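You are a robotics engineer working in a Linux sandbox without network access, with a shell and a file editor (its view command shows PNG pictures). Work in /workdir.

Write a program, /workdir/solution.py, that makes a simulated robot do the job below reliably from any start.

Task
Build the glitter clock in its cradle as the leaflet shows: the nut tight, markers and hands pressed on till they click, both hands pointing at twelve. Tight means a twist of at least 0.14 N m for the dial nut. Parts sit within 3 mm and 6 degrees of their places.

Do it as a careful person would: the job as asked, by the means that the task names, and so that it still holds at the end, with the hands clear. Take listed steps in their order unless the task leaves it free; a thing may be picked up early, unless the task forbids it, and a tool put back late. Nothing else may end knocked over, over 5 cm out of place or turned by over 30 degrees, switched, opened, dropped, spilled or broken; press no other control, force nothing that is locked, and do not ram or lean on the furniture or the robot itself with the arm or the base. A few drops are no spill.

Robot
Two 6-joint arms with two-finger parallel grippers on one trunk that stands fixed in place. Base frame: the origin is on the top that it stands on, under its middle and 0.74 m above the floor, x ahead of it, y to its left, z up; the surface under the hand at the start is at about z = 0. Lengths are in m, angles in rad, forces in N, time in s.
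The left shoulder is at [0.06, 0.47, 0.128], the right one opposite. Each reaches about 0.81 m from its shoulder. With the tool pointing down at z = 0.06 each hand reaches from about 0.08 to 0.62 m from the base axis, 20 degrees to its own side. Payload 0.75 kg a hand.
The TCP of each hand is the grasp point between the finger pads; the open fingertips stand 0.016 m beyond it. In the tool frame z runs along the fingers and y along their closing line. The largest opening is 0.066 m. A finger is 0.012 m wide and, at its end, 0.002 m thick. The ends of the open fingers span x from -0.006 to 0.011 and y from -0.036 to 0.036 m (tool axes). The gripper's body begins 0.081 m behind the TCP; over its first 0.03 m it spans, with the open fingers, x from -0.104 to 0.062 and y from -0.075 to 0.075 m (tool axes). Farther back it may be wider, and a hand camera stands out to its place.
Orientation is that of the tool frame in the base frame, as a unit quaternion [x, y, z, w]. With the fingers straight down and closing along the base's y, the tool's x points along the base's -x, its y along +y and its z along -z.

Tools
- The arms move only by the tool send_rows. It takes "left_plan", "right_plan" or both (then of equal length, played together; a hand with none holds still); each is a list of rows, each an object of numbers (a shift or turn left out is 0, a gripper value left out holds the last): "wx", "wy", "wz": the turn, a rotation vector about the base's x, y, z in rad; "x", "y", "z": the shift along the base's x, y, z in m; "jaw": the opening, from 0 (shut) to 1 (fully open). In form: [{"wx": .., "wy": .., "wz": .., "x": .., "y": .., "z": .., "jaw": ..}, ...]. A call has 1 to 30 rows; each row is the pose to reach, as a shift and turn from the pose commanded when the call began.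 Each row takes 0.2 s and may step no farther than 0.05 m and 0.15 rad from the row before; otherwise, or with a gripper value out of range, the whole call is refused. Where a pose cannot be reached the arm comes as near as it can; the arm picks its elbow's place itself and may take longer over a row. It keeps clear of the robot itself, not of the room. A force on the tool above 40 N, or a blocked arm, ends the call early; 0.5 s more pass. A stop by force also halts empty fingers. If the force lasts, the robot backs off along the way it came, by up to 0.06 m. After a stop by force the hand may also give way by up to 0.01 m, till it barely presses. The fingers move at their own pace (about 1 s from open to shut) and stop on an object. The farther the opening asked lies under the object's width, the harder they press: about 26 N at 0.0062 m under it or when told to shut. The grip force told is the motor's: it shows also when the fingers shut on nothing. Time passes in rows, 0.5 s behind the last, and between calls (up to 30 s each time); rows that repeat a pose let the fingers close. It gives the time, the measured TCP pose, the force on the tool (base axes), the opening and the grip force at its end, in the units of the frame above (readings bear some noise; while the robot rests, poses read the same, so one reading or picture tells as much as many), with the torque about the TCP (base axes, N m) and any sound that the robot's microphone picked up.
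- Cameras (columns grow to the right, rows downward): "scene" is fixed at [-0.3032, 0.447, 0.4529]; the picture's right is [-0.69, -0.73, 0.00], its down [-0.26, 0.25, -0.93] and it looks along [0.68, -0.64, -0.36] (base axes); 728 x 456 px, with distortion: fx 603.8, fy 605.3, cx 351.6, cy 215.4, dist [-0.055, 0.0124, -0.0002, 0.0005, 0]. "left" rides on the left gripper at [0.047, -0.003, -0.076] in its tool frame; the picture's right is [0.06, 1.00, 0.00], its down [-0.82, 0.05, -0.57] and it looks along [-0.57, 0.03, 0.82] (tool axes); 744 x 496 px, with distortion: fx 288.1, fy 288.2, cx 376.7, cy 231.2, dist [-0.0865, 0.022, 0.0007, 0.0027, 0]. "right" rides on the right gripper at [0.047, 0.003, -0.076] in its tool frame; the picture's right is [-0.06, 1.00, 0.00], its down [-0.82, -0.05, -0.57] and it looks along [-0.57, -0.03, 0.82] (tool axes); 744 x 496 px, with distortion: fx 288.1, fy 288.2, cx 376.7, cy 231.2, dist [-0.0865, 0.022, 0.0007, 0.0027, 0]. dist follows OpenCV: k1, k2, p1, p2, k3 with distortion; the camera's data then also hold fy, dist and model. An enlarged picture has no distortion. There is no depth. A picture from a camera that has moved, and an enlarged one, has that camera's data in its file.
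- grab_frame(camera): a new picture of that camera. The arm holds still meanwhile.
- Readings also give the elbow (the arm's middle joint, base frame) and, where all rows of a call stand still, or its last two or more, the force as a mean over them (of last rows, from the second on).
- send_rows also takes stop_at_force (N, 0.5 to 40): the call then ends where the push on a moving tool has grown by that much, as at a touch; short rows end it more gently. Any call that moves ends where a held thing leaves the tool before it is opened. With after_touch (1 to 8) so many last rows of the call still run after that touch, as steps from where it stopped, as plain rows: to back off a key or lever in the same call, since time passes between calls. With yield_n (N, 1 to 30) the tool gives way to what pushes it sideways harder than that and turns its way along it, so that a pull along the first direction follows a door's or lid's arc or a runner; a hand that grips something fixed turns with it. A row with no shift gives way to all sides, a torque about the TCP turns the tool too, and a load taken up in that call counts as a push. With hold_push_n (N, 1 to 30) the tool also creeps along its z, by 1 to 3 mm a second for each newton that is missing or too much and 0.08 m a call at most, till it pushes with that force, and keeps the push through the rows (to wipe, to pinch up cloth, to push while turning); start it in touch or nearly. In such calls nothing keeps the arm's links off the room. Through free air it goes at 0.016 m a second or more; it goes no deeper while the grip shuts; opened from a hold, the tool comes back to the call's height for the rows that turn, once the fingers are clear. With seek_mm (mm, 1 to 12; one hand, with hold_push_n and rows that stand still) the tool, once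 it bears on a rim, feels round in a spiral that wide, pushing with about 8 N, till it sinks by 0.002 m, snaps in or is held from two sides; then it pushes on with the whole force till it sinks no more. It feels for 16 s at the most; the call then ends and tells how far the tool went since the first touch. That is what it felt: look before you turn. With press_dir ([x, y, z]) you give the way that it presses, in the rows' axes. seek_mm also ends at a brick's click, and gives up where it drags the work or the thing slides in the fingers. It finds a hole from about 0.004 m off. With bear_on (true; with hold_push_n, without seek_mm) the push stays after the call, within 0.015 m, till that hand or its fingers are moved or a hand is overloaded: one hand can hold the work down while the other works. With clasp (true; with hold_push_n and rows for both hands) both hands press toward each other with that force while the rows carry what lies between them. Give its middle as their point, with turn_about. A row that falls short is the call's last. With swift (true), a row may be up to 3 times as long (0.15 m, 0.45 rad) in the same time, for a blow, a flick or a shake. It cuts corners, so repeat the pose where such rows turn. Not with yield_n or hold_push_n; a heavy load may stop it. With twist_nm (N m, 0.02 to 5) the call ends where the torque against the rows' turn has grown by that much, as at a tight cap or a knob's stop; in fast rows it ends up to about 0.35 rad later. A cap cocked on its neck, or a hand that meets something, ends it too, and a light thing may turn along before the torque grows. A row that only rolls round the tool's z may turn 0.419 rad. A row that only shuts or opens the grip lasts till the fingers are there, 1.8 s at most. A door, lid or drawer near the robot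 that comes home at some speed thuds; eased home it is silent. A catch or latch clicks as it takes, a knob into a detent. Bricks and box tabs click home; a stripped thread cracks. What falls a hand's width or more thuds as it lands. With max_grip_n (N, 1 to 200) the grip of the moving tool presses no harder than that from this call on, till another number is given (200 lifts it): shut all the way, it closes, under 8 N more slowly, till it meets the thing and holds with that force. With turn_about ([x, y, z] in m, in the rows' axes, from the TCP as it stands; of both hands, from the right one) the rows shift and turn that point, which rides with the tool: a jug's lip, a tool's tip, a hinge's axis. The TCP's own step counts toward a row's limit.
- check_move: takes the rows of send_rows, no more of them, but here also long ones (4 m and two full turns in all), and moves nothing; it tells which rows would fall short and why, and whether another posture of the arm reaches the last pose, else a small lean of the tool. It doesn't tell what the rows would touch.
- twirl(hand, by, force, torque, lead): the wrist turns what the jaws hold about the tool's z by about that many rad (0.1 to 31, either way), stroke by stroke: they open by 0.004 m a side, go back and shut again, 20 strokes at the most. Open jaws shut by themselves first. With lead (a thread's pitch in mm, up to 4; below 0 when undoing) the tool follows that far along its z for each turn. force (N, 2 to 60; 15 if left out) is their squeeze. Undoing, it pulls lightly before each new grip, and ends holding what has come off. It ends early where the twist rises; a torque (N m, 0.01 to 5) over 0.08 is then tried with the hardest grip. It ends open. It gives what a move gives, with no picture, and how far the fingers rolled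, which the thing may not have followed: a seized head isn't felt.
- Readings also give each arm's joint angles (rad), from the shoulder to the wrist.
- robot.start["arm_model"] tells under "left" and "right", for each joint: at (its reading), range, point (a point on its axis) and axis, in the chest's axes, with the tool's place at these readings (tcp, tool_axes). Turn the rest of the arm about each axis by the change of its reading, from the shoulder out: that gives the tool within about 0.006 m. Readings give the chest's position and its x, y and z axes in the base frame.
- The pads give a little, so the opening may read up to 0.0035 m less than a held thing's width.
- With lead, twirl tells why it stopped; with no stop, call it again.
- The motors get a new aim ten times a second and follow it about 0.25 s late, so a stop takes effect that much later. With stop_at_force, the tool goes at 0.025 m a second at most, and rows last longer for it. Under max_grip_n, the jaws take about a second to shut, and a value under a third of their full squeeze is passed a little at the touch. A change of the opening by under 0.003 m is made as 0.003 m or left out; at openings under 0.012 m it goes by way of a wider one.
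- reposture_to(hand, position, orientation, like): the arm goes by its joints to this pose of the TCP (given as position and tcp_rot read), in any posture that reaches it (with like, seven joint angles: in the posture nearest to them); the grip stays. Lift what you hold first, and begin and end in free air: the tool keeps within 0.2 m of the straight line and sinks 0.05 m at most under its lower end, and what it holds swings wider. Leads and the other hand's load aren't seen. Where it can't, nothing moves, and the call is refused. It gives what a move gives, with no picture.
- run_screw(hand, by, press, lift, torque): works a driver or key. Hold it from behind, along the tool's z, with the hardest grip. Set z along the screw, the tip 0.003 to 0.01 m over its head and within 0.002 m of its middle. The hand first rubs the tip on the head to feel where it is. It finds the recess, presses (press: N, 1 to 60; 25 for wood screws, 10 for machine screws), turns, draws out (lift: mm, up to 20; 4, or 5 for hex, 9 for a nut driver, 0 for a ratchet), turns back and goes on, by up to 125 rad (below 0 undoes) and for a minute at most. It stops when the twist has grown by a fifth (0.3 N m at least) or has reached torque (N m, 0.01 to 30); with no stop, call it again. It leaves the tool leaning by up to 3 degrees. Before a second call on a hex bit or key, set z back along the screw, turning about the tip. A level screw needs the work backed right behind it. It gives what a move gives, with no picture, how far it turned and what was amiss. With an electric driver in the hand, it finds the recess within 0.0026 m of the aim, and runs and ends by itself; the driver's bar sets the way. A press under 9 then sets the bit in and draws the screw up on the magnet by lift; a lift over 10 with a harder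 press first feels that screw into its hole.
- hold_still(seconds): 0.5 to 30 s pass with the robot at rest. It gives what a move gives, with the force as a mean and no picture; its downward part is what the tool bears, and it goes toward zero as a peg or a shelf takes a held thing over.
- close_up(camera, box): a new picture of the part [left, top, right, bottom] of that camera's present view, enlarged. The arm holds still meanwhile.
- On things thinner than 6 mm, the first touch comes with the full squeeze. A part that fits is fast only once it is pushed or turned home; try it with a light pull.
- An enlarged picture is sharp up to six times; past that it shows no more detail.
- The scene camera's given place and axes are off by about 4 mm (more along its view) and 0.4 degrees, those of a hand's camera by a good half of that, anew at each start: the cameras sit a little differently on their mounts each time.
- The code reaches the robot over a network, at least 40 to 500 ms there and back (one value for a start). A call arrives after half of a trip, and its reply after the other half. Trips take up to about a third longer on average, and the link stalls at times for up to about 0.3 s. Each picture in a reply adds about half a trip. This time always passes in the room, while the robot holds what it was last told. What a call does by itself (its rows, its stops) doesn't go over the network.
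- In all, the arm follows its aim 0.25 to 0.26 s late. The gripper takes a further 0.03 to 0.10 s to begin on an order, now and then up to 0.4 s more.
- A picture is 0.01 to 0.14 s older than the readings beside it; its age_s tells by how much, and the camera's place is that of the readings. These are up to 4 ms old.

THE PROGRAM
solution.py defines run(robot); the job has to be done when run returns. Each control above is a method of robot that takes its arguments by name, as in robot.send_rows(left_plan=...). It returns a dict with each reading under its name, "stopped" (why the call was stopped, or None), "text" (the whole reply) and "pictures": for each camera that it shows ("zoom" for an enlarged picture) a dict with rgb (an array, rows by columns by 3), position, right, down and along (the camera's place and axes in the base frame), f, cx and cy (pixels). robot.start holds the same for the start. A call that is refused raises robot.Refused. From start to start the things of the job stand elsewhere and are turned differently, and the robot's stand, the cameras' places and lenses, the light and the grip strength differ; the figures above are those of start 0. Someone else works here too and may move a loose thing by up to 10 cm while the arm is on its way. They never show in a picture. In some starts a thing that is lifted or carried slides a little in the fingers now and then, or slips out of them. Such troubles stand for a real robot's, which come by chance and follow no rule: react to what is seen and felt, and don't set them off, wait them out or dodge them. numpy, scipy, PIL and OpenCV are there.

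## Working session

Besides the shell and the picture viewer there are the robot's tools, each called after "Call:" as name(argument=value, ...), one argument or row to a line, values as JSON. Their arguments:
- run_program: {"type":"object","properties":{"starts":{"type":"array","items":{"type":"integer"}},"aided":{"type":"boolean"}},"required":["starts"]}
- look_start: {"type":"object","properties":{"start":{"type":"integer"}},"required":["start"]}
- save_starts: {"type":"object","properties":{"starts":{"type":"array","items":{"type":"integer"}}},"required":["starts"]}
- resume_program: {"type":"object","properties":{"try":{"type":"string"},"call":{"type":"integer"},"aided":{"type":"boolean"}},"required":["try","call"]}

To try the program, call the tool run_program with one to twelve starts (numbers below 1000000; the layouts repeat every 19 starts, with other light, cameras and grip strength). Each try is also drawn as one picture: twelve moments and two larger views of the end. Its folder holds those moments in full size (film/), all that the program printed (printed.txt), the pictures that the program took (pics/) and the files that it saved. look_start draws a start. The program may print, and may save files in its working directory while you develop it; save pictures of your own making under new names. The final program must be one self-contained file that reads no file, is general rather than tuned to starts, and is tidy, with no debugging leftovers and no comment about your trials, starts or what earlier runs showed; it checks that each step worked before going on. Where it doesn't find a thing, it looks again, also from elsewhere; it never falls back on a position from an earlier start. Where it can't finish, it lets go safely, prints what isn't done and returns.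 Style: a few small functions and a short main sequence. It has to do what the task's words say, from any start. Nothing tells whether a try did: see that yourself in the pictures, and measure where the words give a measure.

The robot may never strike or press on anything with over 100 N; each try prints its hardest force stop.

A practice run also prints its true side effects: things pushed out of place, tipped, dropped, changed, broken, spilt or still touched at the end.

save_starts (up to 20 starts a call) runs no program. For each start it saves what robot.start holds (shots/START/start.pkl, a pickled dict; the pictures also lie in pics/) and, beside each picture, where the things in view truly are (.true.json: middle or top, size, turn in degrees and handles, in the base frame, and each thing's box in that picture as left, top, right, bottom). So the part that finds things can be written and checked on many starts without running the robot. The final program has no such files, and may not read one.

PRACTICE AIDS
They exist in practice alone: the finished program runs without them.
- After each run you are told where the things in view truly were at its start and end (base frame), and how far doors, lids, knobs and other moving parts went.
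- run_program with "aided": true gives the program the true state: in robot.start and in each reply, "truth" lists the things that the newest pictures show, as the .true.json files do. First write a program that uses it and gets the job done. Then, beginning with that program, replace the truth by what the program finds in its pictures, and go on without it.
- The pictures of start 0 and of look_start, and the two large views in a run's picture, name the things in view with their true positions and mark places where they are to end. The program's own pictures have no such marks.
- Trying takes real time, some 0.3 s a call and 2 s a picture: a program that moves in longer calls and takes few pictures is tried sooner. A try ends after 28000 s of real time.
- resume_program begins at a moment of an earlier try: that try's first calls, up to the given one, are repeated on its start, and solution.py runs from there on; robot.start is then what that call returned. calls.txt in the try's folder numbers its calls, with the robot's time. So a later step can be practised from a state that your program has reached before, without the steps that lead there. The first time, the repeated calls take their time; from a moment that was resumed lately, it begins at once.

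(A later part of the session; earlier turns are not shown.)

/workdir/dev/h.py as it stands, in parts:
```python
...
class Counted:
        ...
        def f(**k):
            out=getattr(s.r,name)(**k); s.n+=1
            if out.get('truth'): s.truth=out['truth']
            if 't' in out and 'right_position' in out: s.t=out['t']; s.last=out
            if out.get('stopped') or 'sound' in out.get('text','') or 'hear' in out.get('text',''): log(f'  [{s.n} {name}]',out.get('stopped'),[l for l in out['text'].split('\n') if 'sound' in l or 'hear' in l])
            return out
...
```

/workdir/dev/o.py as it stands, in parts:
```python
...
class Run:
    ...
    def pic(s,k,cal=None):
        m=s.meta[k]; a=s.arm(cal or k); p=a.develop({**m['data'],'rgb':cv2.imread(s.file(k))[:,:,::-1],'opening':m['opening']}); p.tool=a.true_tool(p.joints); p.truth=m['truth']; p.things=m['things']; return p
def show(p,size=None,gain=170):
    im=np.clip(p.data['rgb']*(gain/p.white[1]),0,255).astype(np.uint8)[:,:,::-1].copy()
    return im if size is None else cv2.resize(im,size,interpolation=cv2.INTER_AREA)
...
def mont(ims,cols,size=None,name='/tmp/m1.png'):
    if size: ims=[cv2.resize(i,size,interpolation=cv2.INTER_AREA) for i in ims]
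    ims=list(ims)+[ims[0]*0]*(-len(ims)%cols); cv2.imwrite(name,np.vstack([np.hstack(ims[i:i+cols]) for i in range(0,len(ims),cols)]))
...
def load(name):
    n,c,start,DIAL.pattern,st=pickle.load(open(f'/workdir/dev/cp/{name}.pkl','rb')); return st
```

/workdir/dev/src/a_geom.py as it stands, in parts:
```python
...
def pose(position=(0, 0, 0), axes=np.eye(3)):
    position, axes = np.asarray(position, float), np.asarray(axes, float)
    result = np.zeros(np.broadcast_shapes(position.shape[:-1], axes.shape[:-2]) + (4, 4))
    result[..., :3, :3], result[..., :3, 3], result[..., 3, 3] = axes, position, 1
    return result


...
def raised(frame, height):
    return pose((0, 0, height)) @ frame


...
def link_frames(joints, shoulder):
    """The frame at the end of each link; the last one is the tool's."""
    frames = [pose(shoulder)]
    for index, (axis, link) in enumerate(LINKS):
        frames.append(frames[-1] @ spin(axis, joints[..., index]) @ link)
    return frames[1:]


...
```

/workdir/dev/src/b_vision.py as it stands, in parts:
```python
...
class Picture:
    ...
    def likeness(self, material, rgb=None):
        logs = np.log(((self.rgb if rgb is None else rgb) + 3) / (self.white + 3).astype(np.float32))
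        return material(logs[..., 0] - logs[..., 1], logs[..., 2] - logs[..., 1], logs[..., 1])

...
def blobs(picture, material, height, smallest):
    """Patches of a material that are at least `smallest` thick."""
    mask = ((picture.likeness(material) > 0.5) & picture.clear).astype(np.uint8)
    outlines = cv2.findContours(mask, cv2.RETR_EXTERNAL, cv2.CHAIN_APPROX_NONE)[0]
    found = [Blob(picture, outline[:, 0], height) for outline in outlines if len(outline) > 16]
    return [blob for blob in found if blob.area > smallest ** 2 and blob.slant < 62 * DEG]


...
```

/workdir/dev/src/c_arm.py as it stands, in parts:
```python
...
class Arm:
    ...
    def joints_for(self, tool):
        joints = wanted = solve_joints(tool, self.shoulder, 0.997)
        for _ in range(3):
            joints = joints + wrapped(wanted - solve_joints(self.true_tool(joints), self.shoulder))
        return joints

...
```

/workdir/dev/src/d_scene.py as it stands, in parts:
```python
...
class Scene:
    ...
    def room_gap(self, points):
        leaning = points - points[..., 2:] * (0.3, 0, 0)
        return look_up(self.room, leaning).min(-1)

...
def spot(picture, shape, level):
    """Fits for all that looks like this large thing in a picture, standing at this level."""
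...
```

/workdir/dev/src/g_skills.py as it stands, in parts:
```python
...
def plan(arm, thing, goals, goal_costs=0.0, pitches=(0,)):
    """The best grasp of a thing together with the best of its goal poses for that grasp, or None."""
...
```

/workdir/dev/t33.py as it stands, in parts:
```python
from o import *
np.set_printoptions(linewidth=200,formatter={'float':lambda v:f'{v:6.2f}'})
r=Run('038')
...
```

```bash
cd /workdir/dev; export OMP_NUM_THREADS=1; rm -rf ../runs/041_start4/pics/[0-9][0-9][0-9][0-9]*; cat > t34.py <<'E'
from o import *
np.set_printoptions(linewidth=200,formatter={'float':lambda v:f'{v:6.2f}'})
ims=[]
r=Run('041_start1'); DIAL.pattern=None
P=[r.pic(k,9) for k in range(1,9)]; print(r.meta[9]['tint'],r.meta[17]['tint'])
for k,p in enumerate(P):
    print(k+1,[(round(b.width,3),round(b.length,3),b.middle) for b in blobs(p,pale,.055,.09)],[(round(f.match,2),f.pose[:3,3]) for f in spot(p,DIAL,.045)])
for k in(0,1,2):
    ims.append(show(P[k],(480,320))); ims.append(cv2.resize((P[k].likeness(pale)*255).astype(np.uint8)[...,None].repeat(3,2),(480,320)))
r=Run('041_start2'); p=r.pic(23); ims.append(show(p,(480,320))); ims.append(cv2.resize((p.likeness(black)*255*p.clear).astype(np.uint8)[...,None].repeat(3,2),(480,320)))
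print([(round(b.width,3),round(b.length,3),b.middle) for b in blobs(p,black,.016,.03)],[(round(f.match,2),f.pose[:3,3]) for f in spot(p,MOVEMENT,0)])
for s in(1,2,3,4):
    sc=load(f'041_start{s}_s00')['R'].scene; im=np.dstack([(sc.room<=0)*200,(sc.cloth<=0)*200,0*sc.room]).astype(np.uint8)[::-1,::-1].copy(); ims.append(cv2.resize(im,(480,320),interpolation=cv2.INTER_NEAREST))
    row=sc.room[int(.36/.005)]; print(s,'wall at x=.06: y',MAP_CORNER[1]+MAP_STEP*np.argmax(row>0))
mont(ims,4)
E
python3 t34.py; sed -n 50,54p ../runs/041_start3/calls.txt; grep -c . ../runs/041_start3/printed.txt
```

```text
[  1.09   1.00   0.84] [  1.10   1.00   0.83]
1 [(0.08, 0.241, array([  0.49,  -0.20])), (0.129, 0.156, array([  0.36,  -0.45])), (0.196, 0.42, array([  0.30,  -0.85]))] [(np.float64(0.24), array([  0.36,  -0.45,   0.04]))]
2 [(0.413, 0.688, array([  0.59,  -0.58])), (0.135, 0.158, array([  0.34,  -0.44])), (0.169, 0.28, array([  0.20,  -0.77]))] [(np.float64(0.38), array([  0.35,  -0.43,   0.04]))]
3 [(0.294, 0.437, array([  0.57,  -0.16]))] []
4 [(0.135, 0.166, array([  0.37,  -0.38]))] [(np.float64(0.13), array([  0.37,  -0.38,   0.05]))]
5 [(0.1, 0.193, array([  0.40,   0.23])), (0.126, 0.172, array([  0.40,  -0.40]))] [(np.float64(0.11), array([  0.39,  -0.40,   0.05]))]
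6 [] []
7 [(0.185, 0.332, array([  0.64,  -0.25]))] []
8 [(0.187, 0.231, array([  0.35,   0.26])), (0.196, 0.414, array([  0.69,   0.02]))] []
[(0.057, 0.107, array([  0.02,  -0.15])), (0.075, 0.182, array([  0.34,  -0.32])), (0.137, 0.161, array([  0.25,  -0.52])), (0.227, 0.284, array([  0.07,  -0.40]))] [(np.float64(0.2), array([  0.03,  -0.15,  -0.00]))]
1 wall at x=.06: y -0.64
2 wall at x=.06: y -0.7
3 wall at x=.06: y -0.6900000000000001
4 wall at x=.06: y -0.64
50 91.2 s send_rows
51 91.4 s grab_frame
52 91.7 s close_up
53 94.9 s send_rows
54 96.8 s send_rows
6
```

View /tmp/m1.png

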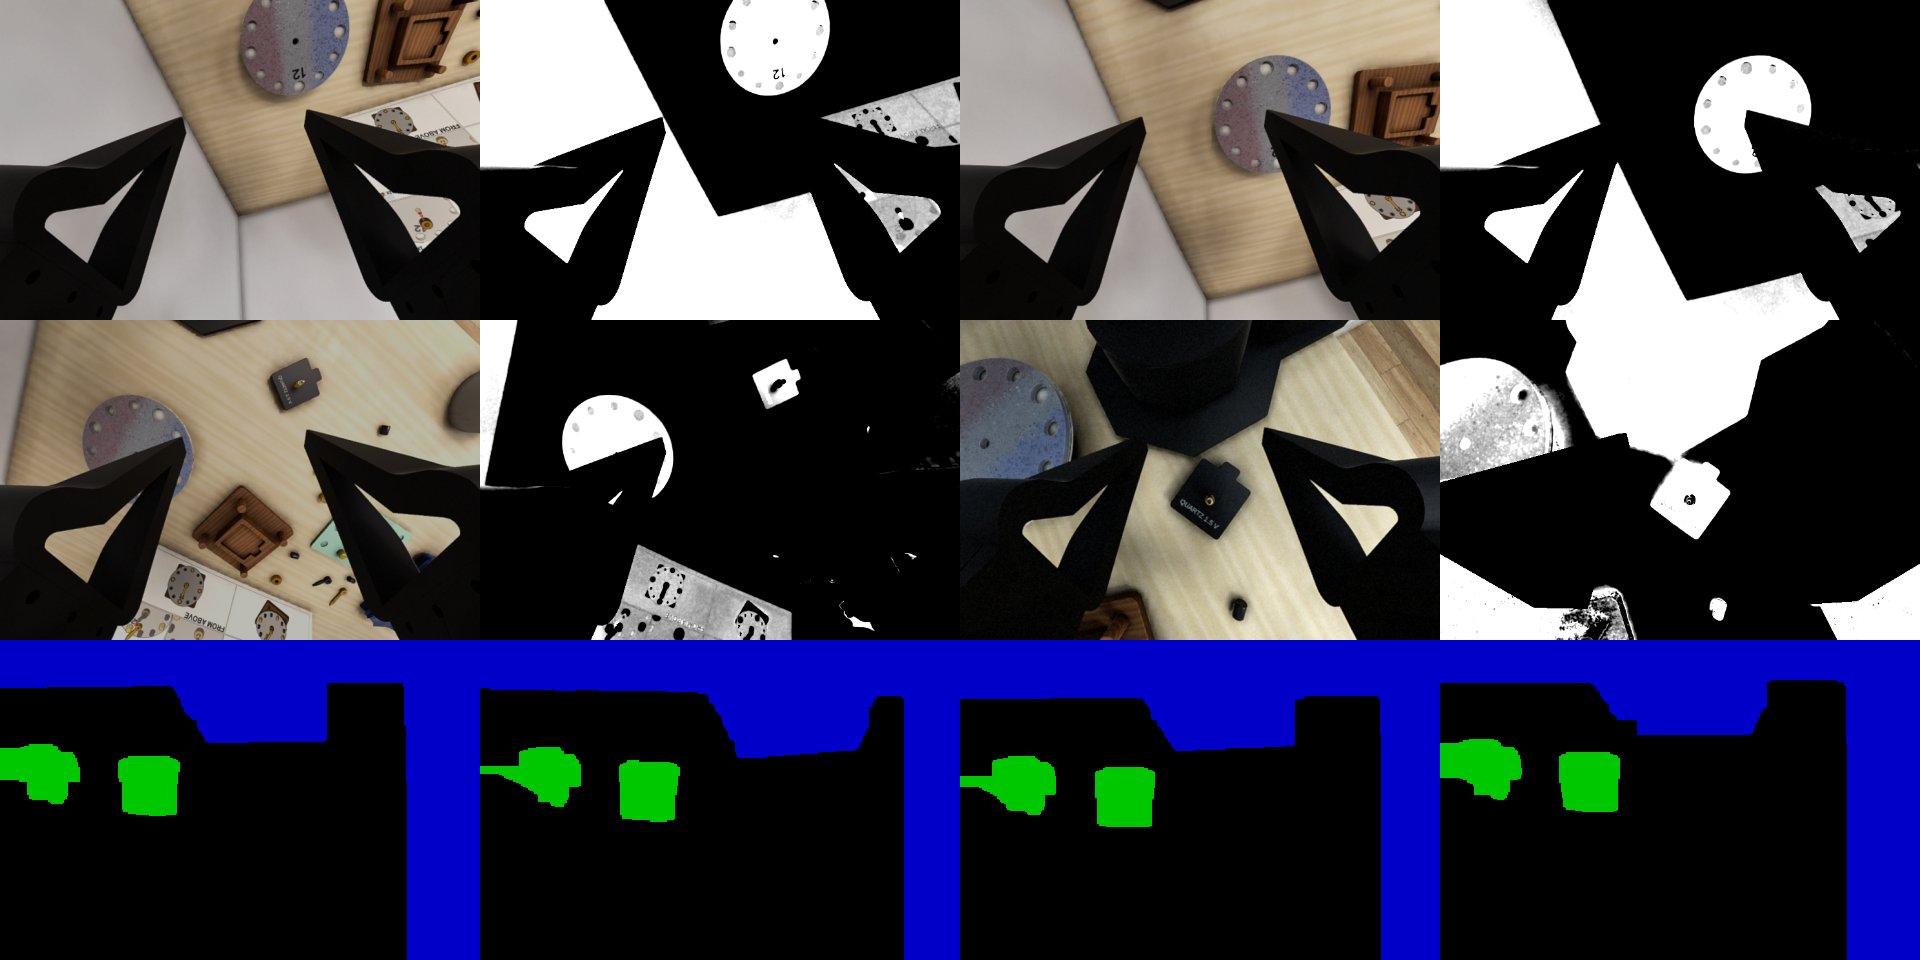

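```bash
cd /workdir/dev; export OMP_NUM_THREADS=1; cat > t35.py <<'E'
from o import *
np.set_printoptions(linewidth=200,formatter={'float':lambda v:f'{v:6.3f}'})
st=load('041_start3_s00'); R=st['R']; sc=R.scene; mv=sc.the(MOVEMENT); cr=sc.the(CRADLE)
r=Run('041_start3'); th=dict(r.meta[26]['things']); mv.pose=th['movement']; cr.pose=th['cradle']
g,goal=plan(R,mv,cr.pose@pose([(0,0,.0293)]),pitches=(-10,0,10))
def el(j): return (link_frames(j,R.shoulder)[1]@pose((-UPPER_ARM[0],0,0)))[...,:3,3]
for h in(0,.02,.058):
    j=R.joints_for(raised(mv.pose@g,h)); print(h,j,el(j),sc.room_gap(el(j)[None]))
print('from',r.pic(26).joints,el(r.pic(26).joints))
for x in(.06,.2,.3,.4,.5): row=sc.room[int((x+.3)/.005)]; print(x,MAP_CORNER[1]+MAP_STEP*np.argmax(row>0))
import re
t=open('sum.txt').read()
M=np.array([eval(m) for m in re.findall(r'clock movement (\[.*?\])',t)]); Y=re.findall(r'clock movement .*yaw (\S+)',t)
for i,(m,y) in enumerate(zip(M,Y)): d=m[:2]-(.06,-.47); print(i,m[:2],round(norm(d),3),round(np.arctan2(d[1],d[0])/DEG),y)
E
python3 t35.py; ls ../runs/041_start3/film | head -20
```

```text
  plan movement right 1.6 0.6
0 [ 1.602 -0.418  1.150 -0.020  0.820  1.234] [ 0.064 -0.592  0.402] 0.105
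0.02 [ 1.602 -0.487  1.111 -0.020  0.928  1.234] [ 0.064 -0.610  0.393] 0.085
0.058 [ 1.602 -0.584  1.022 -0.020  1.114  1.234] [ 0.065 -0.635  0.378] 0.06
from [ 1.604 -0.168  0.813 -0.055  1.555  0.003] [ 0.062 -0.520  0.424]
0.06 -0.6900000000000001
0.2 -0.6900000000000001
0.3 -0.6900000000000001
0.4 -0.6900000000000001
0.5 -0.6900000000000001
0 [ 0.113 -0.256] 0.22 76 -76.0
1 [ 0.146 -0.276] 0.212 66 57.0
2 [ 0.104 -0.326] 0.151 73 115.0
3 [ 0.063 -0.315] 0.155 89 -67.0
4 [ 0.198 -0.255] 0.255 57 -63.0
5 [ 0.225 -0.426] 0.171 15 -25.0
6 [ 0.171 -0.347] 0.166 48 -84.0
7 [ 0.196 -0.216] 0.288 62 93.0
8 [ 0.250 -0.206] 0.325 54 -105.0
9 [ 0.240 -0.389] 0.197 24 173.0
10 [ 0.130 -0.270] 0.212 71 152.0
11 [ 0.207 -0.298] 0.226 49 171.0
12 [ 0.220 -0.295] 0.237 48 81.0
13 [ 0.115 -0.241] 0.236 76 35.0
14 [ 0.155 -0.202] 0.284 70 121.0
15 [ 0.216 -0.194] 0.317 61 -63.0
16 [ 0.175 -0.306] 0.2 55 -94.0
17 [ 0.197 -0.252] 0.257 58 146.0
18 [ 0.156 -0.353] 0.151 51 97.0
00_0s.png
01_18s.png
02_45s.png
03_73s.png
04_91s.png
05_109s.png
06_141s.png
07_171s.png
08_204s.png
09_243s.png
10_307s.png
11_359s.png
```

```bash
cd /workdir/dev; wc -l src/*.py; cat h.py; cat x2.py; cat ../solution.py; cat sub.py; cat s.sh
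```

```text
  106 src/a_geom.py
  364 src/b_vision.py
  235 src/c_arm.py
  156 src/d_scene.py
   96 src/e_survey.py
  183 src/f_parts.py
  267 src/g_skills.py
  250 src/h_job.py
 1657 total
"""dev harness: logging, call counting, checkpoints"""
import sys,builtins,pickle,copyreg,glob,os,time
sys.path.insert(0,'/workdir/dev/src')
import numpy as np
np.set_printoptions(precision=4,suppress=True,linewidth=170)
_f=[None]
def log(*a):
    if _f[0] is None: _f[0]=open('log.txt','a')
    print(*a,file=_f[0],flush=True)
builtins.log=log
import b_vision
def _shape(name):
    for m in list(sys.modules.values()):
        if getattr(m,'__file__',None) and '/dev/src/' in m.__file__:
            for v in list(vars(m).values())+b_vision.LYING:
                if isinstance(v,b_vision.Shape) and v.name==name: return v
    raise KeyError(name)
def _new(d):
    s=b_vision.Shape.__new__(b_vision.Shape); s.__dict__.update(d); s.kind=s; return s
copyreg.pickle(b_vision.Shape,lambda s:(_new,({k:v for k,v in vars(s).items() if k!='kind'},)) if s.name=='unknown' else (_shape,(s.name,)))
def _robot(): return CUR[0]
CUR=[None]
class Counted:
    def __init__(s,r): s.r=r; s.start=r.start; s.Refused=r.Refused; s.n=0; s.t=r.start['t']; s.truth={}; s.last=r.start; CUR[0]=s
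    def __reduce__(s): return (_robot,())
    def __getattr__(s,name):
        def f(**k):
            out=getattr(s.r,name)(**k); s.n+=1
            if out.get('truth'): s.truth=out['truth']
            if 't' in out and 'right_position' in out: s.t=out['t']; s.last=out
            if out.get('stopped') or 'sound' in out.get('text','') or 'hear' in out.get('text',''): log(f'  [{s.n} {name}]',out.get('stopped'),[l for l in out['text'].split('\n') if 'sound' in l or 'hear' in l])
            return out
        return f
def checkpoint(robot,name,state):
    r=robot.hold_still(seconds=0.5); key=np.r_[r['t']/100,r['right_position'],r['left_position']]
    fn=f"/workdir/dev/cp/{os.path.basename(os.getcwd())}_{name}"
    np.save(fn+'.npy',key); pickle.dump((name,robot.n,robot.start,b_vision.DIAL.pattern,state),open(fn+'.pkl','wb'))
    log('CHECKPOINT',name,'call',robot.n,'t',r['t'])
def restore(robot):
    r=robot.start; key=np.r_[r['t']/100,r['right_position'],r['left_position']]
    fn=min(glob.glob('/workdir/dev/cp/*.npy'),key=lambda f:np.abs(np.load(f)-key).sum()); 
    name,robot.n,robot.start,b_vision.DIAL.pattern,state=pickle.load(open(fn[:-4]+'.pkl','rb'))
    log('RESTORED',fn,np.abs(np.load(fn)-key).sum()); return name,state,r
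_k=[0]
def log_picture(arm,data):
    _k[0]+=1; log(f'  pic {_k[0]} call {arm.robot.n} t {arm.robot.t}')
    with open('meta.pkl','ab') as f: pickle.dump(dict(k=_k[0],side=arm.side,opening=arm.width,errors=arm.errors,tint=arm.tint,mount=arm.mount,data={k:v for k,v in data.items() if k!='rgb'},truth=arm.robot.truth,things=[(t.shape.name,t.pose) for t in arm.scene.things],pattern=b_vision.DIAL.pattern if _k[0]%50==1 else None),f)
builtins.log_picture=log_picture

def log_move(arm,start,postures,lead):
    with open('moves.pkl','ab') as f: pickle.dump(dict(side=arm.side,start=start,postures=postures,lead=lead,end=arm.joints,load=arm.load and arm.load.name,n=arm.robot.n),f)
builtins.log_move=log_move
"""dev main: the job with a checkpoint after each step; resumes from the checkpoint it is started at"""
import sys; sys.path.insert(0,'/workdir/dev')
from h import *
import h_job
from h_job import *
del log
import builtins,traceback
_l=builtins.log
def quiet(*tags): builtins.log=lambda *a: None if str(a[0]).strip().startswith(tags) else _l(*a)
np.set_printoptions(linewidth=200,formatter={'float':lambda v:f'{v:5.1f}'})
def T(robot,names=('adle',' nut','dial','ment')):
    robot.grab_frame(camera='right'); log('      TRUTH',[(x['name'][-6:],x['centre'],x['yaw'],x['tilt']) for x in robot.truth if x['name'][-4:] in names])
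def begin(robot):
    robot=Counted(robot)
    if robot.start['t']>1:
        name,st,r=restore(robot); R,L=st['R'],st['L']
        for a in(L,R):
            for k,v in dict(aimed=a.joints,snapped=False,rounds=0).items(): a.__dict__.setdefault(k,v)
            a.note(r)
        for t in R.scene.things: t.__dict__.setdefault('setbacks',0)
        R.scene.__dict__.setdefault('stand',R.scene.fixed[-1])
    else:
        scene=Scene(); R,L=Arm(robot,'right',scene),Arm(robot,'left',scene); st=dict(R=R,L=L,done=0)
    R.partner,L.partner=L,R
    return robot,st,R,L
def go(robot,st,R,steps=None):
    for i in steps or range(st['done'],len(STEPS)):
        t0=time.process_time()
        try: ok=attempt(R,*STEPS[i])
        except Exception: log(traceback.format_exc()); raise
        log('  cpu',round(time.process_time()-t0,1))
        if not ok: log('FAILED',STEPS[i][0]); return
        st['done']=i+1; checkpoint(robot,f's{i:02d}',st)
    park(R); log('FINISHED',robot.t,robot.n)
import sys; sys.path.insert(0,'/workdir/dev')
from x2 import *
quiet('settle')
def run(robot):
    robot,st,R,L=begin(robot)
    go(robot,st,R)
def sub(f,a,b,n=1):
    f='/workdir/dev/src/'+f; s=open(f).read(); assert s.count(a)==n,(f,a,s.count(a)); open(f,'w').write(s.replace(a,b))
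def between(f,a,b,new):
    f='/workdir/dev/src/'+f; s=open(f).read(); i=s.index(a); j=s.index(b,i+1) if b else len(s); open(f,'w').write(s[:i]+new+s[j:])
#!/bin/bash
# brief log summary of runs
for d in /workdir/runs/$1*; do echo "== $d"; grep -v "^  pic " $d/log.txt | grep -E "${2:-TROUBLE|FAILED|FINISHED|Error|MOVED|\[[0-9]+ [a-z_]+\] [^N]|thud|examined unknown|pointing|is_at}" | cut -c1-200; grep STEP $d/log.txt | tail -1; done
```

```bash
cd /workdir/dev/src; cat a_geom.py b_vision.py
```

```text
import copy
import itertools

import cv2
import numpy as np
from scipy.optimize import least_squares
from scipy.spatial.transform import Rotation

MM = 0.001
DEG = np.pi / 180
inv = np.linalg.inv
norm = np.linalg.norm


# ---------------------------------------------------------------- poses (4 x 4, also stacked)

def pose(position=(0, 0, 0), axes=np.eye(3)):
    position, axes = np.asarray(position, float), np.asarray(axes, float)
    result = np.zeros(np.broadcast_shapes(position.shape[:-1], axes.shape[:-2]) + (4, 4))
    result[..., :3, :3], result[..., :3, 3], result[..., 3, 3] = axes, position, 1
    return result


def spin(axis, angle):
    """The turn about coordinate axis 0, 1 or 2."""
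    result = pose(np.zeros(np.shape(angle) + (3,)))
    i, j = (axis + 1) % 3, (axis + 2) % 3
    result[..., i, i] = result[..., j, j] = np.cos(angle)
    result[..., j, i], result[..., i, j] = np.sin(angle), -np.sin(angle)
    return result


def turns(count):
    return spin(2, np.arange(count) * 2 * np.pi / count)


def from_vector(vector):
    """The pose for a shift followed by a rotation vector."""
    vector = np.array(vector, float)
    return pose(vector[..., :3], Rotation.from_rotvec(vector[..., 3:]).as_matrix())


def to_vector(frame):
    return np.concatenate([frame[..., :3, 3], Rotation.from_matrix(frame[..., :3, :3]).as_rotvec()], -1)


def moved(frame, points):
    return points @ np.swapaxes(frame[..., :3, :3], -1, -2) + frame[..., None, :3, 3]


def difference(goal, start):
    """Shift and turn from one pose to another, in the base's axes."""
    turn = goal[..., :3, :3] @ np.swapaxes(start[..., :3, :3], -1, -2)
    return to_vector(pose(goal[..., :3, 3] - start[..., :3, 3], turn))


def raised(frame, height):
    return pose((0, 0, height)) @ frame


def heading(frame):
    return np.arctan2(frame[1, 0], frame[0, 0])


def wrapped(angle):
    return (angle + np.pi) % (2 * np.pi) - np.pi


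def downward(yaw, pitch=0.0):
    """The tool pointing down with its camera behind it, seen along yaw; pitch swings the fingers ahead."""
    return spin(2, yaw) @ spin(1, np.pi - np.asarray(pitch))


# ---------------------------------------------------------------- kinematics

# The program's tool frame lies between the fingertips: TIP is its place in the frame of the TCP.
UPPER_ARM, FOREARM, TIP = np.array([0.05955, 0, 0.3]), 0.3, np.array([0.0028, 0, 0.016])
HAND = TIP + (0, 0, 0.1997)
LINKS = [(2, pose()), (1, pose(UPPER_ARM)), (1, pose((FOREARM, 0, 0))), (0, pose()), (1, pose()),
         (0, spin(1, np.pi / 2) @ pose(HAND))]
JOINT_LOW = np.array([-2.0, -1.2, -1.1, -1.9, 0.2, -2.9])
JOINT_HIGH = np.array([2.0, 1.17, 1.45, 1.9, 2.1, 2.9])


def link_frames(joints, shoulder):
    """The frame at the end of each link; the last one is the tool's."""
    frames = [pose(shoulder)]
    for index, (axis, link) in enumerate(LINKS):
        frames.append(frames[-1] @ spin(axis, joints[..., index]) @ link)
    return frames[1:]


def solve_joints(tool, shoulder, stretch=0.9999):
    """Elbow-up joint angles for a tool pose; out of reach, those of the arm stretched toward it."""
    wrist = tool[..., :3, 3] - tool[..., :3, :3] @ HAND - shoulder
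    upper, bend, span = norm(UPPER_ARM), np.arctan2(UPPER_ARM[0], UPPER_ARM[2]), norm(wrist, axis=-1)
    chord = np.clip(span, 0.05, stretch * (upper + FOREARM))
    at_shoulder = np.arccos((upper ** 2 + chord ** 2 - FOREARM ** 2) / (2 * upper * chord))
    at_elbow = np.arccos((upper ** 2 + FOREARM ** 2 - chord ** 2) / (2 * upper * FOREARM))
    waist = np.arctan2(wrist[..., 1], wrist[..., 0])
    lean = np.arccos(wrist[..., 2] / span) - at_shoulder - bend
    elbow = np.pi / 2 - at_elbow + bend
    rest = spin(1, -lean - elbow) @ spin(2, -waist) @ tool @ spin(1, -np.pi / 2)
    return np.stack([waist, lean, elbow, np.arctan2(rest[..., 1, 0], -rest[..., 2, 0]),
                     np.arccos(np.clip(rest[..., 0, 0], -1, 1)),
                     np.arctan2(rest[..., 0, 1], rest[..., 0, 2])], -1)
from a_geom import *  # DEV


# ---------------------------------------------------------------- pictures and colours

def camera_pose(data):
    axes = np.array([data["right"], data["down"], data["along"]]).T
    return pose(data["position"], Rotation.from_matrix(axes).as_matrix())


def ramp(value, low, high):
    return np.clip((value - low) / (high - low), 0, 1)


# How much a colour looks like a material. Its arguments are logarithms, all zero for the bare table.
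def green(red, blue, light):
    return ramp(-red, 0.12, 0.28) * ramp(blue, 0.5, 0.3) * ramp(light, -1.5, -1.1)


def brown(red, blue, light):
    return ramp(red, 0.1, 0.24) * ramp(red + 0.3 * blue, 0.0, 0.1) * ramp(blue, 0.1, -0.05)


def gold(red, blue, light):
    return ramp(blue, -0.2, -0.5) * ramp(red + 0.3 * blue, 0.1, 0.0)


def black(red, blue, light):
    return ramp(light - 2.5 * np.clip(blue, 0, 0.2), -0.65, -1.15) * ramp(blue, -0.5, -0.25)


def pale(red, blue, light):
    return ramp(blue + 0.4 * red, 0.04, 0.12) * ramp(blue, 0.9, 0.7) * ramp(light, -1.5, -1.1)


def navy(red, blue, light):
    return ramp(blue, 0.6, 0.8)


def plain(red, blue, light):
    return ramp(light, -1.0, -0.6) * ramp(abs(red), 0.2, 0.14) * ramp(blue, -0.25, -0.15) * ramp(blue, 0.6, 0.4)


def paleness(red, blue, light):
    return np.clip(blue + 0.4 * red, -0.05, 0.15)


class Picture:
    """A picture with its camera's true pose and the colour that the table has in that camera."""

    def __init__(self, data, camera, tint=(1, 1, 1), fingers=()):
        self.rgb = cv2.GaussianBlur(data["rgb"].astype(np.float32), (0, 0), 0.8)
        self.size = np.array(self.rgb.shape[1::-1])
        self.focal = np.array([data["f"], data.get("fy", data["f"])])
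        self.centre = np.array([data["cx"], data["cy"]])
        self.lens = np.array(data.get("dist", np.zeros(5)), float)
        self.camera = camera
        self.white = np.array(tint) * np.percentile(self.rgb[::8, ::8, 1], 80)
        self.clear = ~self.covered_by(fingers)

    def covered_by(self, solids):
        mask = np.zeros(self.rgb.shape[:2], np.uint8)
        for solid in solids:
            ahead = solid[(solid - self.camera[:3, 3]) @ self.camera[:3, 2] > 0.005]
            if len(ahead) > 2:
                cv2.fillConvexPoly(mask, cv2.convexHull(self.project(ahead).astype(np.int32)), 1)
        return mask > 0

    def hide(self, solids, in_front=()):
        """Leave out these convex solids and what lies behind them."""
        self.clear = self.clear & (self.covered_by(in_front) | ~self.covered_by(solids))

    def project(self, points):
        local = (points - self.camera[:3, 3]) @ self.camera[:3, :3]
        flat = local[..., :2] / np.maximum(local[..., 2:], 0.005)
        square = np.minimum((flat ** 2).sum(-1, keepdims=True), 4)
        k1, k2, p1, p2 = self.lens[:4]
        skew = np.array([p2, p1])
        bent = flat * (1 + square * (k1 + square * k2) + 2 * (flat @ skew)[..., None]) + square * skew
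        return bent * self.focal + self.centre

    def on_level(self, pixels, height):
        """Where the rays of these pixels meet a level plane."""
        matrix = np.array([[self.focal[0], 0, self.centre[0]], [0, self.focal[1], self.centre[1]], [0, 0, 1]])
        flat = cv2.undistortPoints(np.array(pixels, float).reshape(-1, 1, 2), matrix, self.lens)[:, 0]
        rays = np.c_[flat, np.ones(len(flat))] @ self.camera[:3, :3].T
        return self.camera[:3, 3] + rays * (height - self.camera[2, 3]) / np.minimum(rays[:, 2:], -0.01)

    def sample(self, pixels):
        return cv2.remap(self.rgb, pixels.astype(np.float32), None, cv2.INTER_LINEAR)

    def shows(self, pixels):
        """Which pixels lie in the picture, clear of the fingers."""
        spots = np.clip(pixels, 0, self.size - 1)
        return (spots == pixels).all(-1) & self.clear[spots[..., 1].astype(int), spots[..., 0].astype(int)]

    def likeness(self, material, rgb=None):
        logs = np.log(((self.rgb if rgb is None else rgb) + 3) / (self.white + 3).astype(np.float32))
        return material(logs[..., 0] - logs[..., 1], logs[..., 2] - logs[..., 1], logs[..., 1])

    def pixels_per_metre(self, point):
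        return self.focal[0] / max((point - self.camera[:3, 3]) @ self.camera[:3, 2], 0.01)


# ---------------------------------------------------------------- shapes of the parts (sizes in mm)

def lathe(*profile, at=(0, 0), sides=32):
    """Points of a round solid from (radius, height) pairs."""
    angles = np.arange(sides) * 2 * np.pi / sides
    return MM * np.array([(at[0] + radius * np.cos(a), at[1] + radius * np.sin(a), z)
                          for radius, z in profile for a in angles])


def slab(width, length, corner, heights, at=(0, 0)):
    """Points of a plate with round corners."""
    points = lathe(*[(corner, z) for z in heights])
    outward = np.sign(np.round(points[:, :2], 9) + 1e-12 * points[:, 1::-1])
    points[:, :2] += MM * (outward * (width / 2 - corner, length / 2 - corner) + at)
    return points


class Shape:
    """A part: convex solids that make its outline, closed lines marked on its top, and pieces of another colour.

    A part in another attitude is a shape of its own, which knows its `kind` and how that is laid in it.
    """

    def __init__(self, name, material, solids, marks=(), extras=(), kind=None, laying=pose()):
        self.name, self.material, self.solids, self.marks = name, material, solids, marks
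        self.extras, self.kind, self.laying, self.pattern = extras, kind or self, laying, None
        self.bulk = [solid for piece in (self, *extras) for solid in piece.solids]
        points = np.vstack(solids)
        self.radius, self.height = norm(points[:, :2], axis=1).max(), points[:, 2].max()
        self.middle, self.size = (points.max(0) + points.min(0)) / 2, np.ptp(points, axis=0)
        self.blocks = []
        for solid in self.bulk:
            middle, half = (solid.max(0) + solid.min(0))[:2] / 2, np.ptp(solid, axis=0)[:2] / 2
            corner = min((half.sum() - np.abs(solid[:, :2] - middle).sum(1).max()) / (2 - 2 ** 0.5), *half)
            self.blocks.append((middle, half - corner, corner, solid[:, 2].max()))

    def distance(self, points):
        """How far points in the shape's own frame are from it and from all that lies under it."""
        gaps = []
        for middle, core, corner, top in self.blocks:
            beside = norm(np.maximum(np.abs(points[..., :2] - middle) - core, 0), axis=-1) - corner
            gaps.append(outside(beside, points[..., 2] - top))
        return np.min(gaps, 0)


def outside(beside, above):
    return np.where((beside > 0) & (above > 0), np.hypot(beside, above), np.maximum(beside, above))


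def marker(radius, height):
    return [lathe((radius - 0.85, 0), (radius, 0.85), (radius, height - 2.2), (radius - 1.05, height - 0.6),
                  (radius - 3.2, height))]


def on_its_side(shape):
    """The shape of a marker that lies with its top toward y."""
    laying = pose((0, -shape.height / 2, shape.radius)) @ spin(0, -np.pi / 2)
    return Shape("lying " + shape.name, shape.material, [moved(laying, shape.solids[0])], kind=shape, laying=laying)


def clock_hand(*blade):
    corners = [(side * x, y, z) for x, y in blade for side in (-1, 1) for z in (0, 3.8)]
    return [lathe((7.9, 0), (7.9, 8.3)), MM * np.array(corners)]


def socket_place(hour):
    return 66 * np.array([np.sin(hour * np.pi / 6), np.cos(hour * np.pi / 6)])


TRAY = Shape("tray", green, [slab(130, 175, 7, (6.9, 7))])
CRADLE = Shape("cradle", brown, [slab(140, 140, 9, (0, 13.7)), slab(73, 83, 3, (13, 35), at=(0, 5))]
               + [lathe((6.8, 13), (6.8, 42), at=at) for at in itertools.product((-50, 50), repeat=2)])
SHAFT = Shape("shaft", gold, [lathe((4, 16), (4, 33.3), (3.3, 34)), lathe((1.5, 42.5), (1.5, 48), (1, 48.5))])
MOVEMENT = Shape("movement", black, [slab(56, 56, 3, (0, 16)), slab(18, 20, 3, (0, 16), at=(0, 28))], extras=[SHAFT])
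DIAL = Shape("dial", pale, [lathe((80, 1.5), (79.8, 9.6), sides=120)],
             [lathe((7.13 if hour % 3 else 8.7, 10), at=socket_place(hour)) for hour in range(12)])
NUMERAL = slab(26, 20, 2, (10,), at=(0, 46))
NUT = Shape("nut", gold, [lathe((10.9, 0), (10.9, 8.8))])
LARGE = Shape("large marker", gold, marker(7.9, 16))
SMALL = Shape("small marker", black, marker(6.3, 15.8))
POCKETED = Shape("small marker in a pocket", black, [*SMALL.solids, lathe((7.5, 2.9), (7.5, 3))], kind=SMALL)
HOUR_HAND = Shape("hour hand", black, clock_hand((3.5, 5), (4.35, 23.7), (0.8, 35.85)))
MINUTE_HAND = Shape("minute hand", gold, clock_hand((3.4, 5), (4.25, 42.1), (0.8, 54.1)))
ROUND, HANDS, LYING = [NUT, LARGE, SMALL], [HOUR_HAND, MINUTE_HAND], [on_its_side(LARGE), on_its_side(SMALL)]


# ---------------------------------------------------------------- fitting a shape to its edges

def contour(picture, shape, frame, count):
    """Points on the shape's outline and marks, their outward normals in the picture, and which are marks."""
    pieces = list(shape.solids) + list(shape.marks)
    hulls = []
    for piece in pieces:
        pixels = picture.project(moved(frame, piece))
        order = cv2.convexHull(pixels.astype(np.float32), returnPoints=False)[:, 0]
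        steps = np.roll(pixels[order], -1, 0) - pixels[order]
        lengths = norm(steps, axis=1) + 1e-9
        hulls.append((piece[order], pixels[order], steps[:, ::-1] * (1, -1) / lengths[:, None], lengths))
    spacing = sum(hull[3].sum() for hull in hulls) / count
    found = []
    for index, (corners, _, normals, lengths) in enumerate(hulls):
        ends = np.r_[0, np.cumsum(lengths)]
        along = np.interp(np.arange(spacing / 2, ends[-1], spacing), ends, np.arange(len(ends)))
        edge = along.astype(int)
        points = corners[edge] + (np.roll(corners, -1, 0) - corners)[edge] * (along - edge)[:, None]
        keep, is_mark = np.ones(len(points), bool), index >= len(shape.solids)
        pixels = picture.project(moved(frame, points))
        for other, (_, outer, sides, _) in enumerate(hulls[:len(shape.solids)]):
            if other != index and not is_mark:
                keep &= (pixels @ sides.T - (outer * sides).sum(1)).max(1) > 1.5
        found.append(np.c_[points, normals[edge], np.full(len(points), is_mark)][keep])
    found = np.vstack(found)
    return found[:, :3], found[:, 3:5], found[:, 5] > 0


def find_edges(picture, material, pixels, normals, is_mark, reach):
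    """How far along each normal the material ends, how clearly, and whether that spot is in view."""
    stride = max(1.0, reach / 14)
    offsets = np.arange(-17, 18) * stride
    line = pixels[:, None] + offsets[:, None] * normals[:, None]
    across = stride * normals[:, None, ::-1] * (1, -1)
    colours = np.mean([picture.sample(line + side * across) for side in (-1.5, 0, 1.5)], 0)
    like, shown = picture.likeness(material, colours), picture.shows(line)
    step = norm(colours[:, 4:-2] - colours[:, 2:-4], axis=2) / picture.white[1]
    lit = ramp(colours[:, 6:, 1] / picture.white[1], 0.15, 0.3)
    ending = np.where(is_mark[:, None], 0.5, np.clip(like[:, :-6] - like[:, 6:], 0, 1)) * lit
    score = step * ending * shown[:, 6:] * shown[:, :-6] * ramp(np.abs(offsets[3:-3]), 1.5 * reach + 1, reach / 3)
    best = score.argmax(1)[:, None]
    near = np.clip(best + np.arange(-2, 3), 0, score.shape[1] - 1)
    peak = np.take_along_axis(step, near, 1)
    peak = np.maximum(peak - peak.max(1, keepdims=True) / 2, 0) + 1e-9
    shift = (offsets[3:-3][near] * peak).sum(1) / peak.sum(1)
    return shift, ramp(score.max(1), 0.01, 0.08), shown[:, 14] & shown[:, 20]


FACE = 10 * MM
PATTERN_STEP, PATCH = 0.3 * MM, 14


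def pattern_in(picture, frame, margin=0):
    """The fine glitter pattern on the dial's face as this picture shows it; NaN where it is hidden."""
    axis = np.arange(-270 - margin, 271 + margin) * PATTERN_STEP
    face = np.stack([*np.meshgrid(axis[::10], axis[::10]), np.full((len(axis[::10]),) * 2, FACE)], -1)
    index = np.stack(np.meshgrid(*[np.arange(len(axis), dtype=np.float32) / 10] * 2), -1)
    pixels = cv2.remap(picture.project(moved(frame, face)).astype(np.float32), index, None, cv2.INTER_LINEAR)
    grey = np.log(picture.sample(pixels).mean(2) + 10)
    detail = np.clip(cv2.GaussianBlur(grey, (0, 0), 0.8) - cv2.GaussianBlur(grey, (0, 0), 5), -0.15, 0.15)
    return np.where(picture.shows(pixels), detail, np.nan)


def find_patches(picture, pattern, frame, reach):
    """Points of the dial's face, the points where their patches of pattern seem to be, and how sure that is."""
    span = int(reach / PATTERN_STEP) + 2
    margin = 10 * (span // 10 + 1)
    seen, found = pattern_in(picture, frame, margin), []
    for row, column in itertools.product(range(PATCH + 14, 520, 22), repeat=2):
        point = (np.array([column, row]) - 270) * PATTERN_STEP
        patch = pattern[row - PATCH:row + PATCH + 1, column - PATCH:column + PATCH + 1]
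        if np.isnan(patch).any() or np.isnan(seen[row + margin, column + margin]):
            continue
        window = seen[row + margin - PATCH - span:row + margin + PATCH + span + 1,
                      column + margin - PATCH - span:column + margin + PATCH + span + 1]
        score = cv2.matchTemplate(np.nan_to_num(window), patch, cv2.TM_CCOEFF_NORMED)
        i, j = np.add(np.unravel_index(score[1:-1, 1:-1].argmax(), (2 * span - 1,) * 2), 1)
        sides = np.array([[score[i, j - 1], score[i - 1, j]], [score[i, j + 1], score[i + 1, j]]])
        fraction = np.clip((sides[1] - sides[0]) / np.maximum(4 * score[i, j] - 2 * sides.sum(0), 1e-6), -1, 1)
        shifted = point + (np.array([j, i]) - span + fraction) * PATTERN_STEP
        found.append([*point, FACE, *shifted, FACE, ramp(score[i, j], 0.4, 0.65)])
    found = np.reshape(found, (-1, 7))
    return found[:, :3], found[:, 3:6], found[:, 6]


class Fit:
    """A shape's pose fitted to pictures, searching ever less far (`reaches`, mm) round its edges or pattern.

    `slack` tells how far (mm, degrees) the shape may plausibly be from the guess, along the axes of `pivot`,
    a frame fixed to the shape.
    """

    def __init__(self, pictures, shape, guess, slack, reaches, count=160, pivot=pose()):
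        self.pictures, self.shape, self.pose, self.pivot = pictures, shape, guess, pivot
        spread = np.array(slack) * np.repeat([MM, DEG], 3)
        trust = 4 if shape.pattern is None else 1
        pieces = [(shape, count)] + [(extra, count / 3) for extra in shape.extras]
        for reach in np.array(reaches) * MM:
            rows = np.vstack([self.equations(picture, reach, *piece) for picture in pictures for piece in pieces])
            slopes, gaps, clarity, shown = rows[:, :6], rows[:, 6], rows[:, 7], rows[:, 8]
            drift, change = to_vector(inv(guess @ pivot) @ self.pose @ pivot), np.zeros(6)
            for tolerance in np.maximum(reach / np.array([1, 2, 3, 4, 6]), 0.12 * MM):
                weights = clarity / (1 + ((gaps - slopes @ change) / tolerance) ** 2) ** 2 / (trust * tolerance) ** 2
                self.information = slopes.T * weights @ slopes
                change = np.linalg.solve(self.information + np.diag(spread ** -2.0),
                                         slopes.T * weights @ gaps - drift / spread ** 2)
            self.pose = self.changed(change)
        self.support = (clarity / (1 + ((gaps - slopes @ change) / (reach / 3)) ** 4)).sum()
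        self.match = self.support / max(shown.sum(), count / 5)

    def changed(self, change):
        return self.pose @ self.pivot @ from_vector(change) @ inv(self.pivot)

    def equations(self, picture, reach, shape, count):
        scale = picture.pixels_per_metre(self.pose[:3, 3])
        if shape.pattern is None:
            points, normals, is_mark = contour(picture, shape, self.pose, count)
            pixels = picture.project(moved(self.pose, points))
            shift, clarity, shown = find_edges(picture, shape.material, pixels, normals, is_mark, reach * scale)
        else:
            points, found, clarity = find_patches(picture, shape.pattern, self.pose, reach)
            shift = (picture.project(moved(self.pose, found)) - picture.project(moved(self.pose, points))).ravel()
            normals = np.tile(np.eye(2), (len(points), 1))
            points, clarity, shown = np.repeat(points, 2, 0), np.repeat(clarity, 2), np.ones(len(shift))
        nudged = picture.project(moved(self.changed(np.eye(7, 6) * 1e-6), points))
        slopes = ((nudged[:6] - nudged[6]) * normals).sum(2).T / 1e-6
        return np.c_[slopes / scale, shift / scale, clarity, shown]


def learn_pattern(pictures, frame):
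    """The dial's pattern between its sockets, pooled from pictures of it in this pose."""
    views = np.ma.masked_invalid([pattern_in(picture, frame) for picture in pictures])
    pattern = np.ma.median(views, 0).filled(np.nan).astype(np.float32)
    x, y = np.meshgrid(*[np.arange(-270, 271) * PATTERN_STEP / MM] * 2)
    for middle, radius in [((0, 0), 5)] + [(socket_place(hour), 7) for hour in range(12)]:
        pattern[np.hypot(x - middle[0], y - middle[1]) < radius] = np.nan
    pattern[np.hypot(x, y) > 79] = np.nan
    return pattern


# ---------------------------------------------------------------- finding things in a wide picture

class Blob:
    """A patch of one material, measured on a level plane."""

    def __init__(self, picture, outline, height):
        self.edge = picture.on_level(outline, height)[:, :2].astype(np.float32)
        middle, sides, angle = cv2.minAreaRect(self.edge)
        self.middle, self.width, self.length = np.array(middle), min(sides), max(sides)
        self.direction = (angle + 90 * (sides[1] > sides[0])) * DEG
        self.area = cv2.contourArea(self.edge)
        self.slant = np.arctan2(norm(self.middle - picture.camera[:2, 3]), picture.camera[2, 3] - height)
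        self.whole = picture.shows(outline[:, None] + np.array([(3, 0), (-3, 0), (0, 3), (0, -3)])).all()


def blobs(picture, material, height, smallest):
    """Patches of a material that are at least `smallest` thick."""
    mask = ((picture.likeness(material) > 0.5) & picture.clear).astype(np.uint8)
    outlines = cv2.findContours(mask, cv2.RETR_EXTERNAL, cv2.CHAIN_APPROX_NONE)[0]
    found = [Blob(picture, outline[:, 0], height) for outline in outlines if len(outline) > 16]
    return [blob for blob in found if blob.area > smallest ** 2 and blob.slant < 62 * DEG]


def table_tint(pictures):
    """The commonest colour in the upper part of these raw pictures, with green as 1."""
    rgb = np.vstack([cv2.blur(data["rgb"].astype(np.float32), (3, 3))[:170:4, ::4].reshape(-1, 3)
                     for data in pictures]) + 3
    rgb = rgb[rgb[:, 1] > np.percentile(rgb[:, 1], 30)]
    chroma = np.log(rgb[:, ::2] / rgb[:, 1:2])
    counts, reds, blues = np.histogram2d(*chroma.T, bins=[np.arange(-0.3, 0.5, 0.02), np.arange(-0.7, 0.2, 0.02)])
    i, j = np.unravel_index(cv2.GaussianBlur(counts, (0, 0), 1).argmax(), counts.shape)
    red, blue = np.median(chroma[norm(chroma - (reds[i] + 0.01, blues[j] + 0.01), axis=1) < 0.06], 0)
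    return np.exp([red, 0, blue])
```

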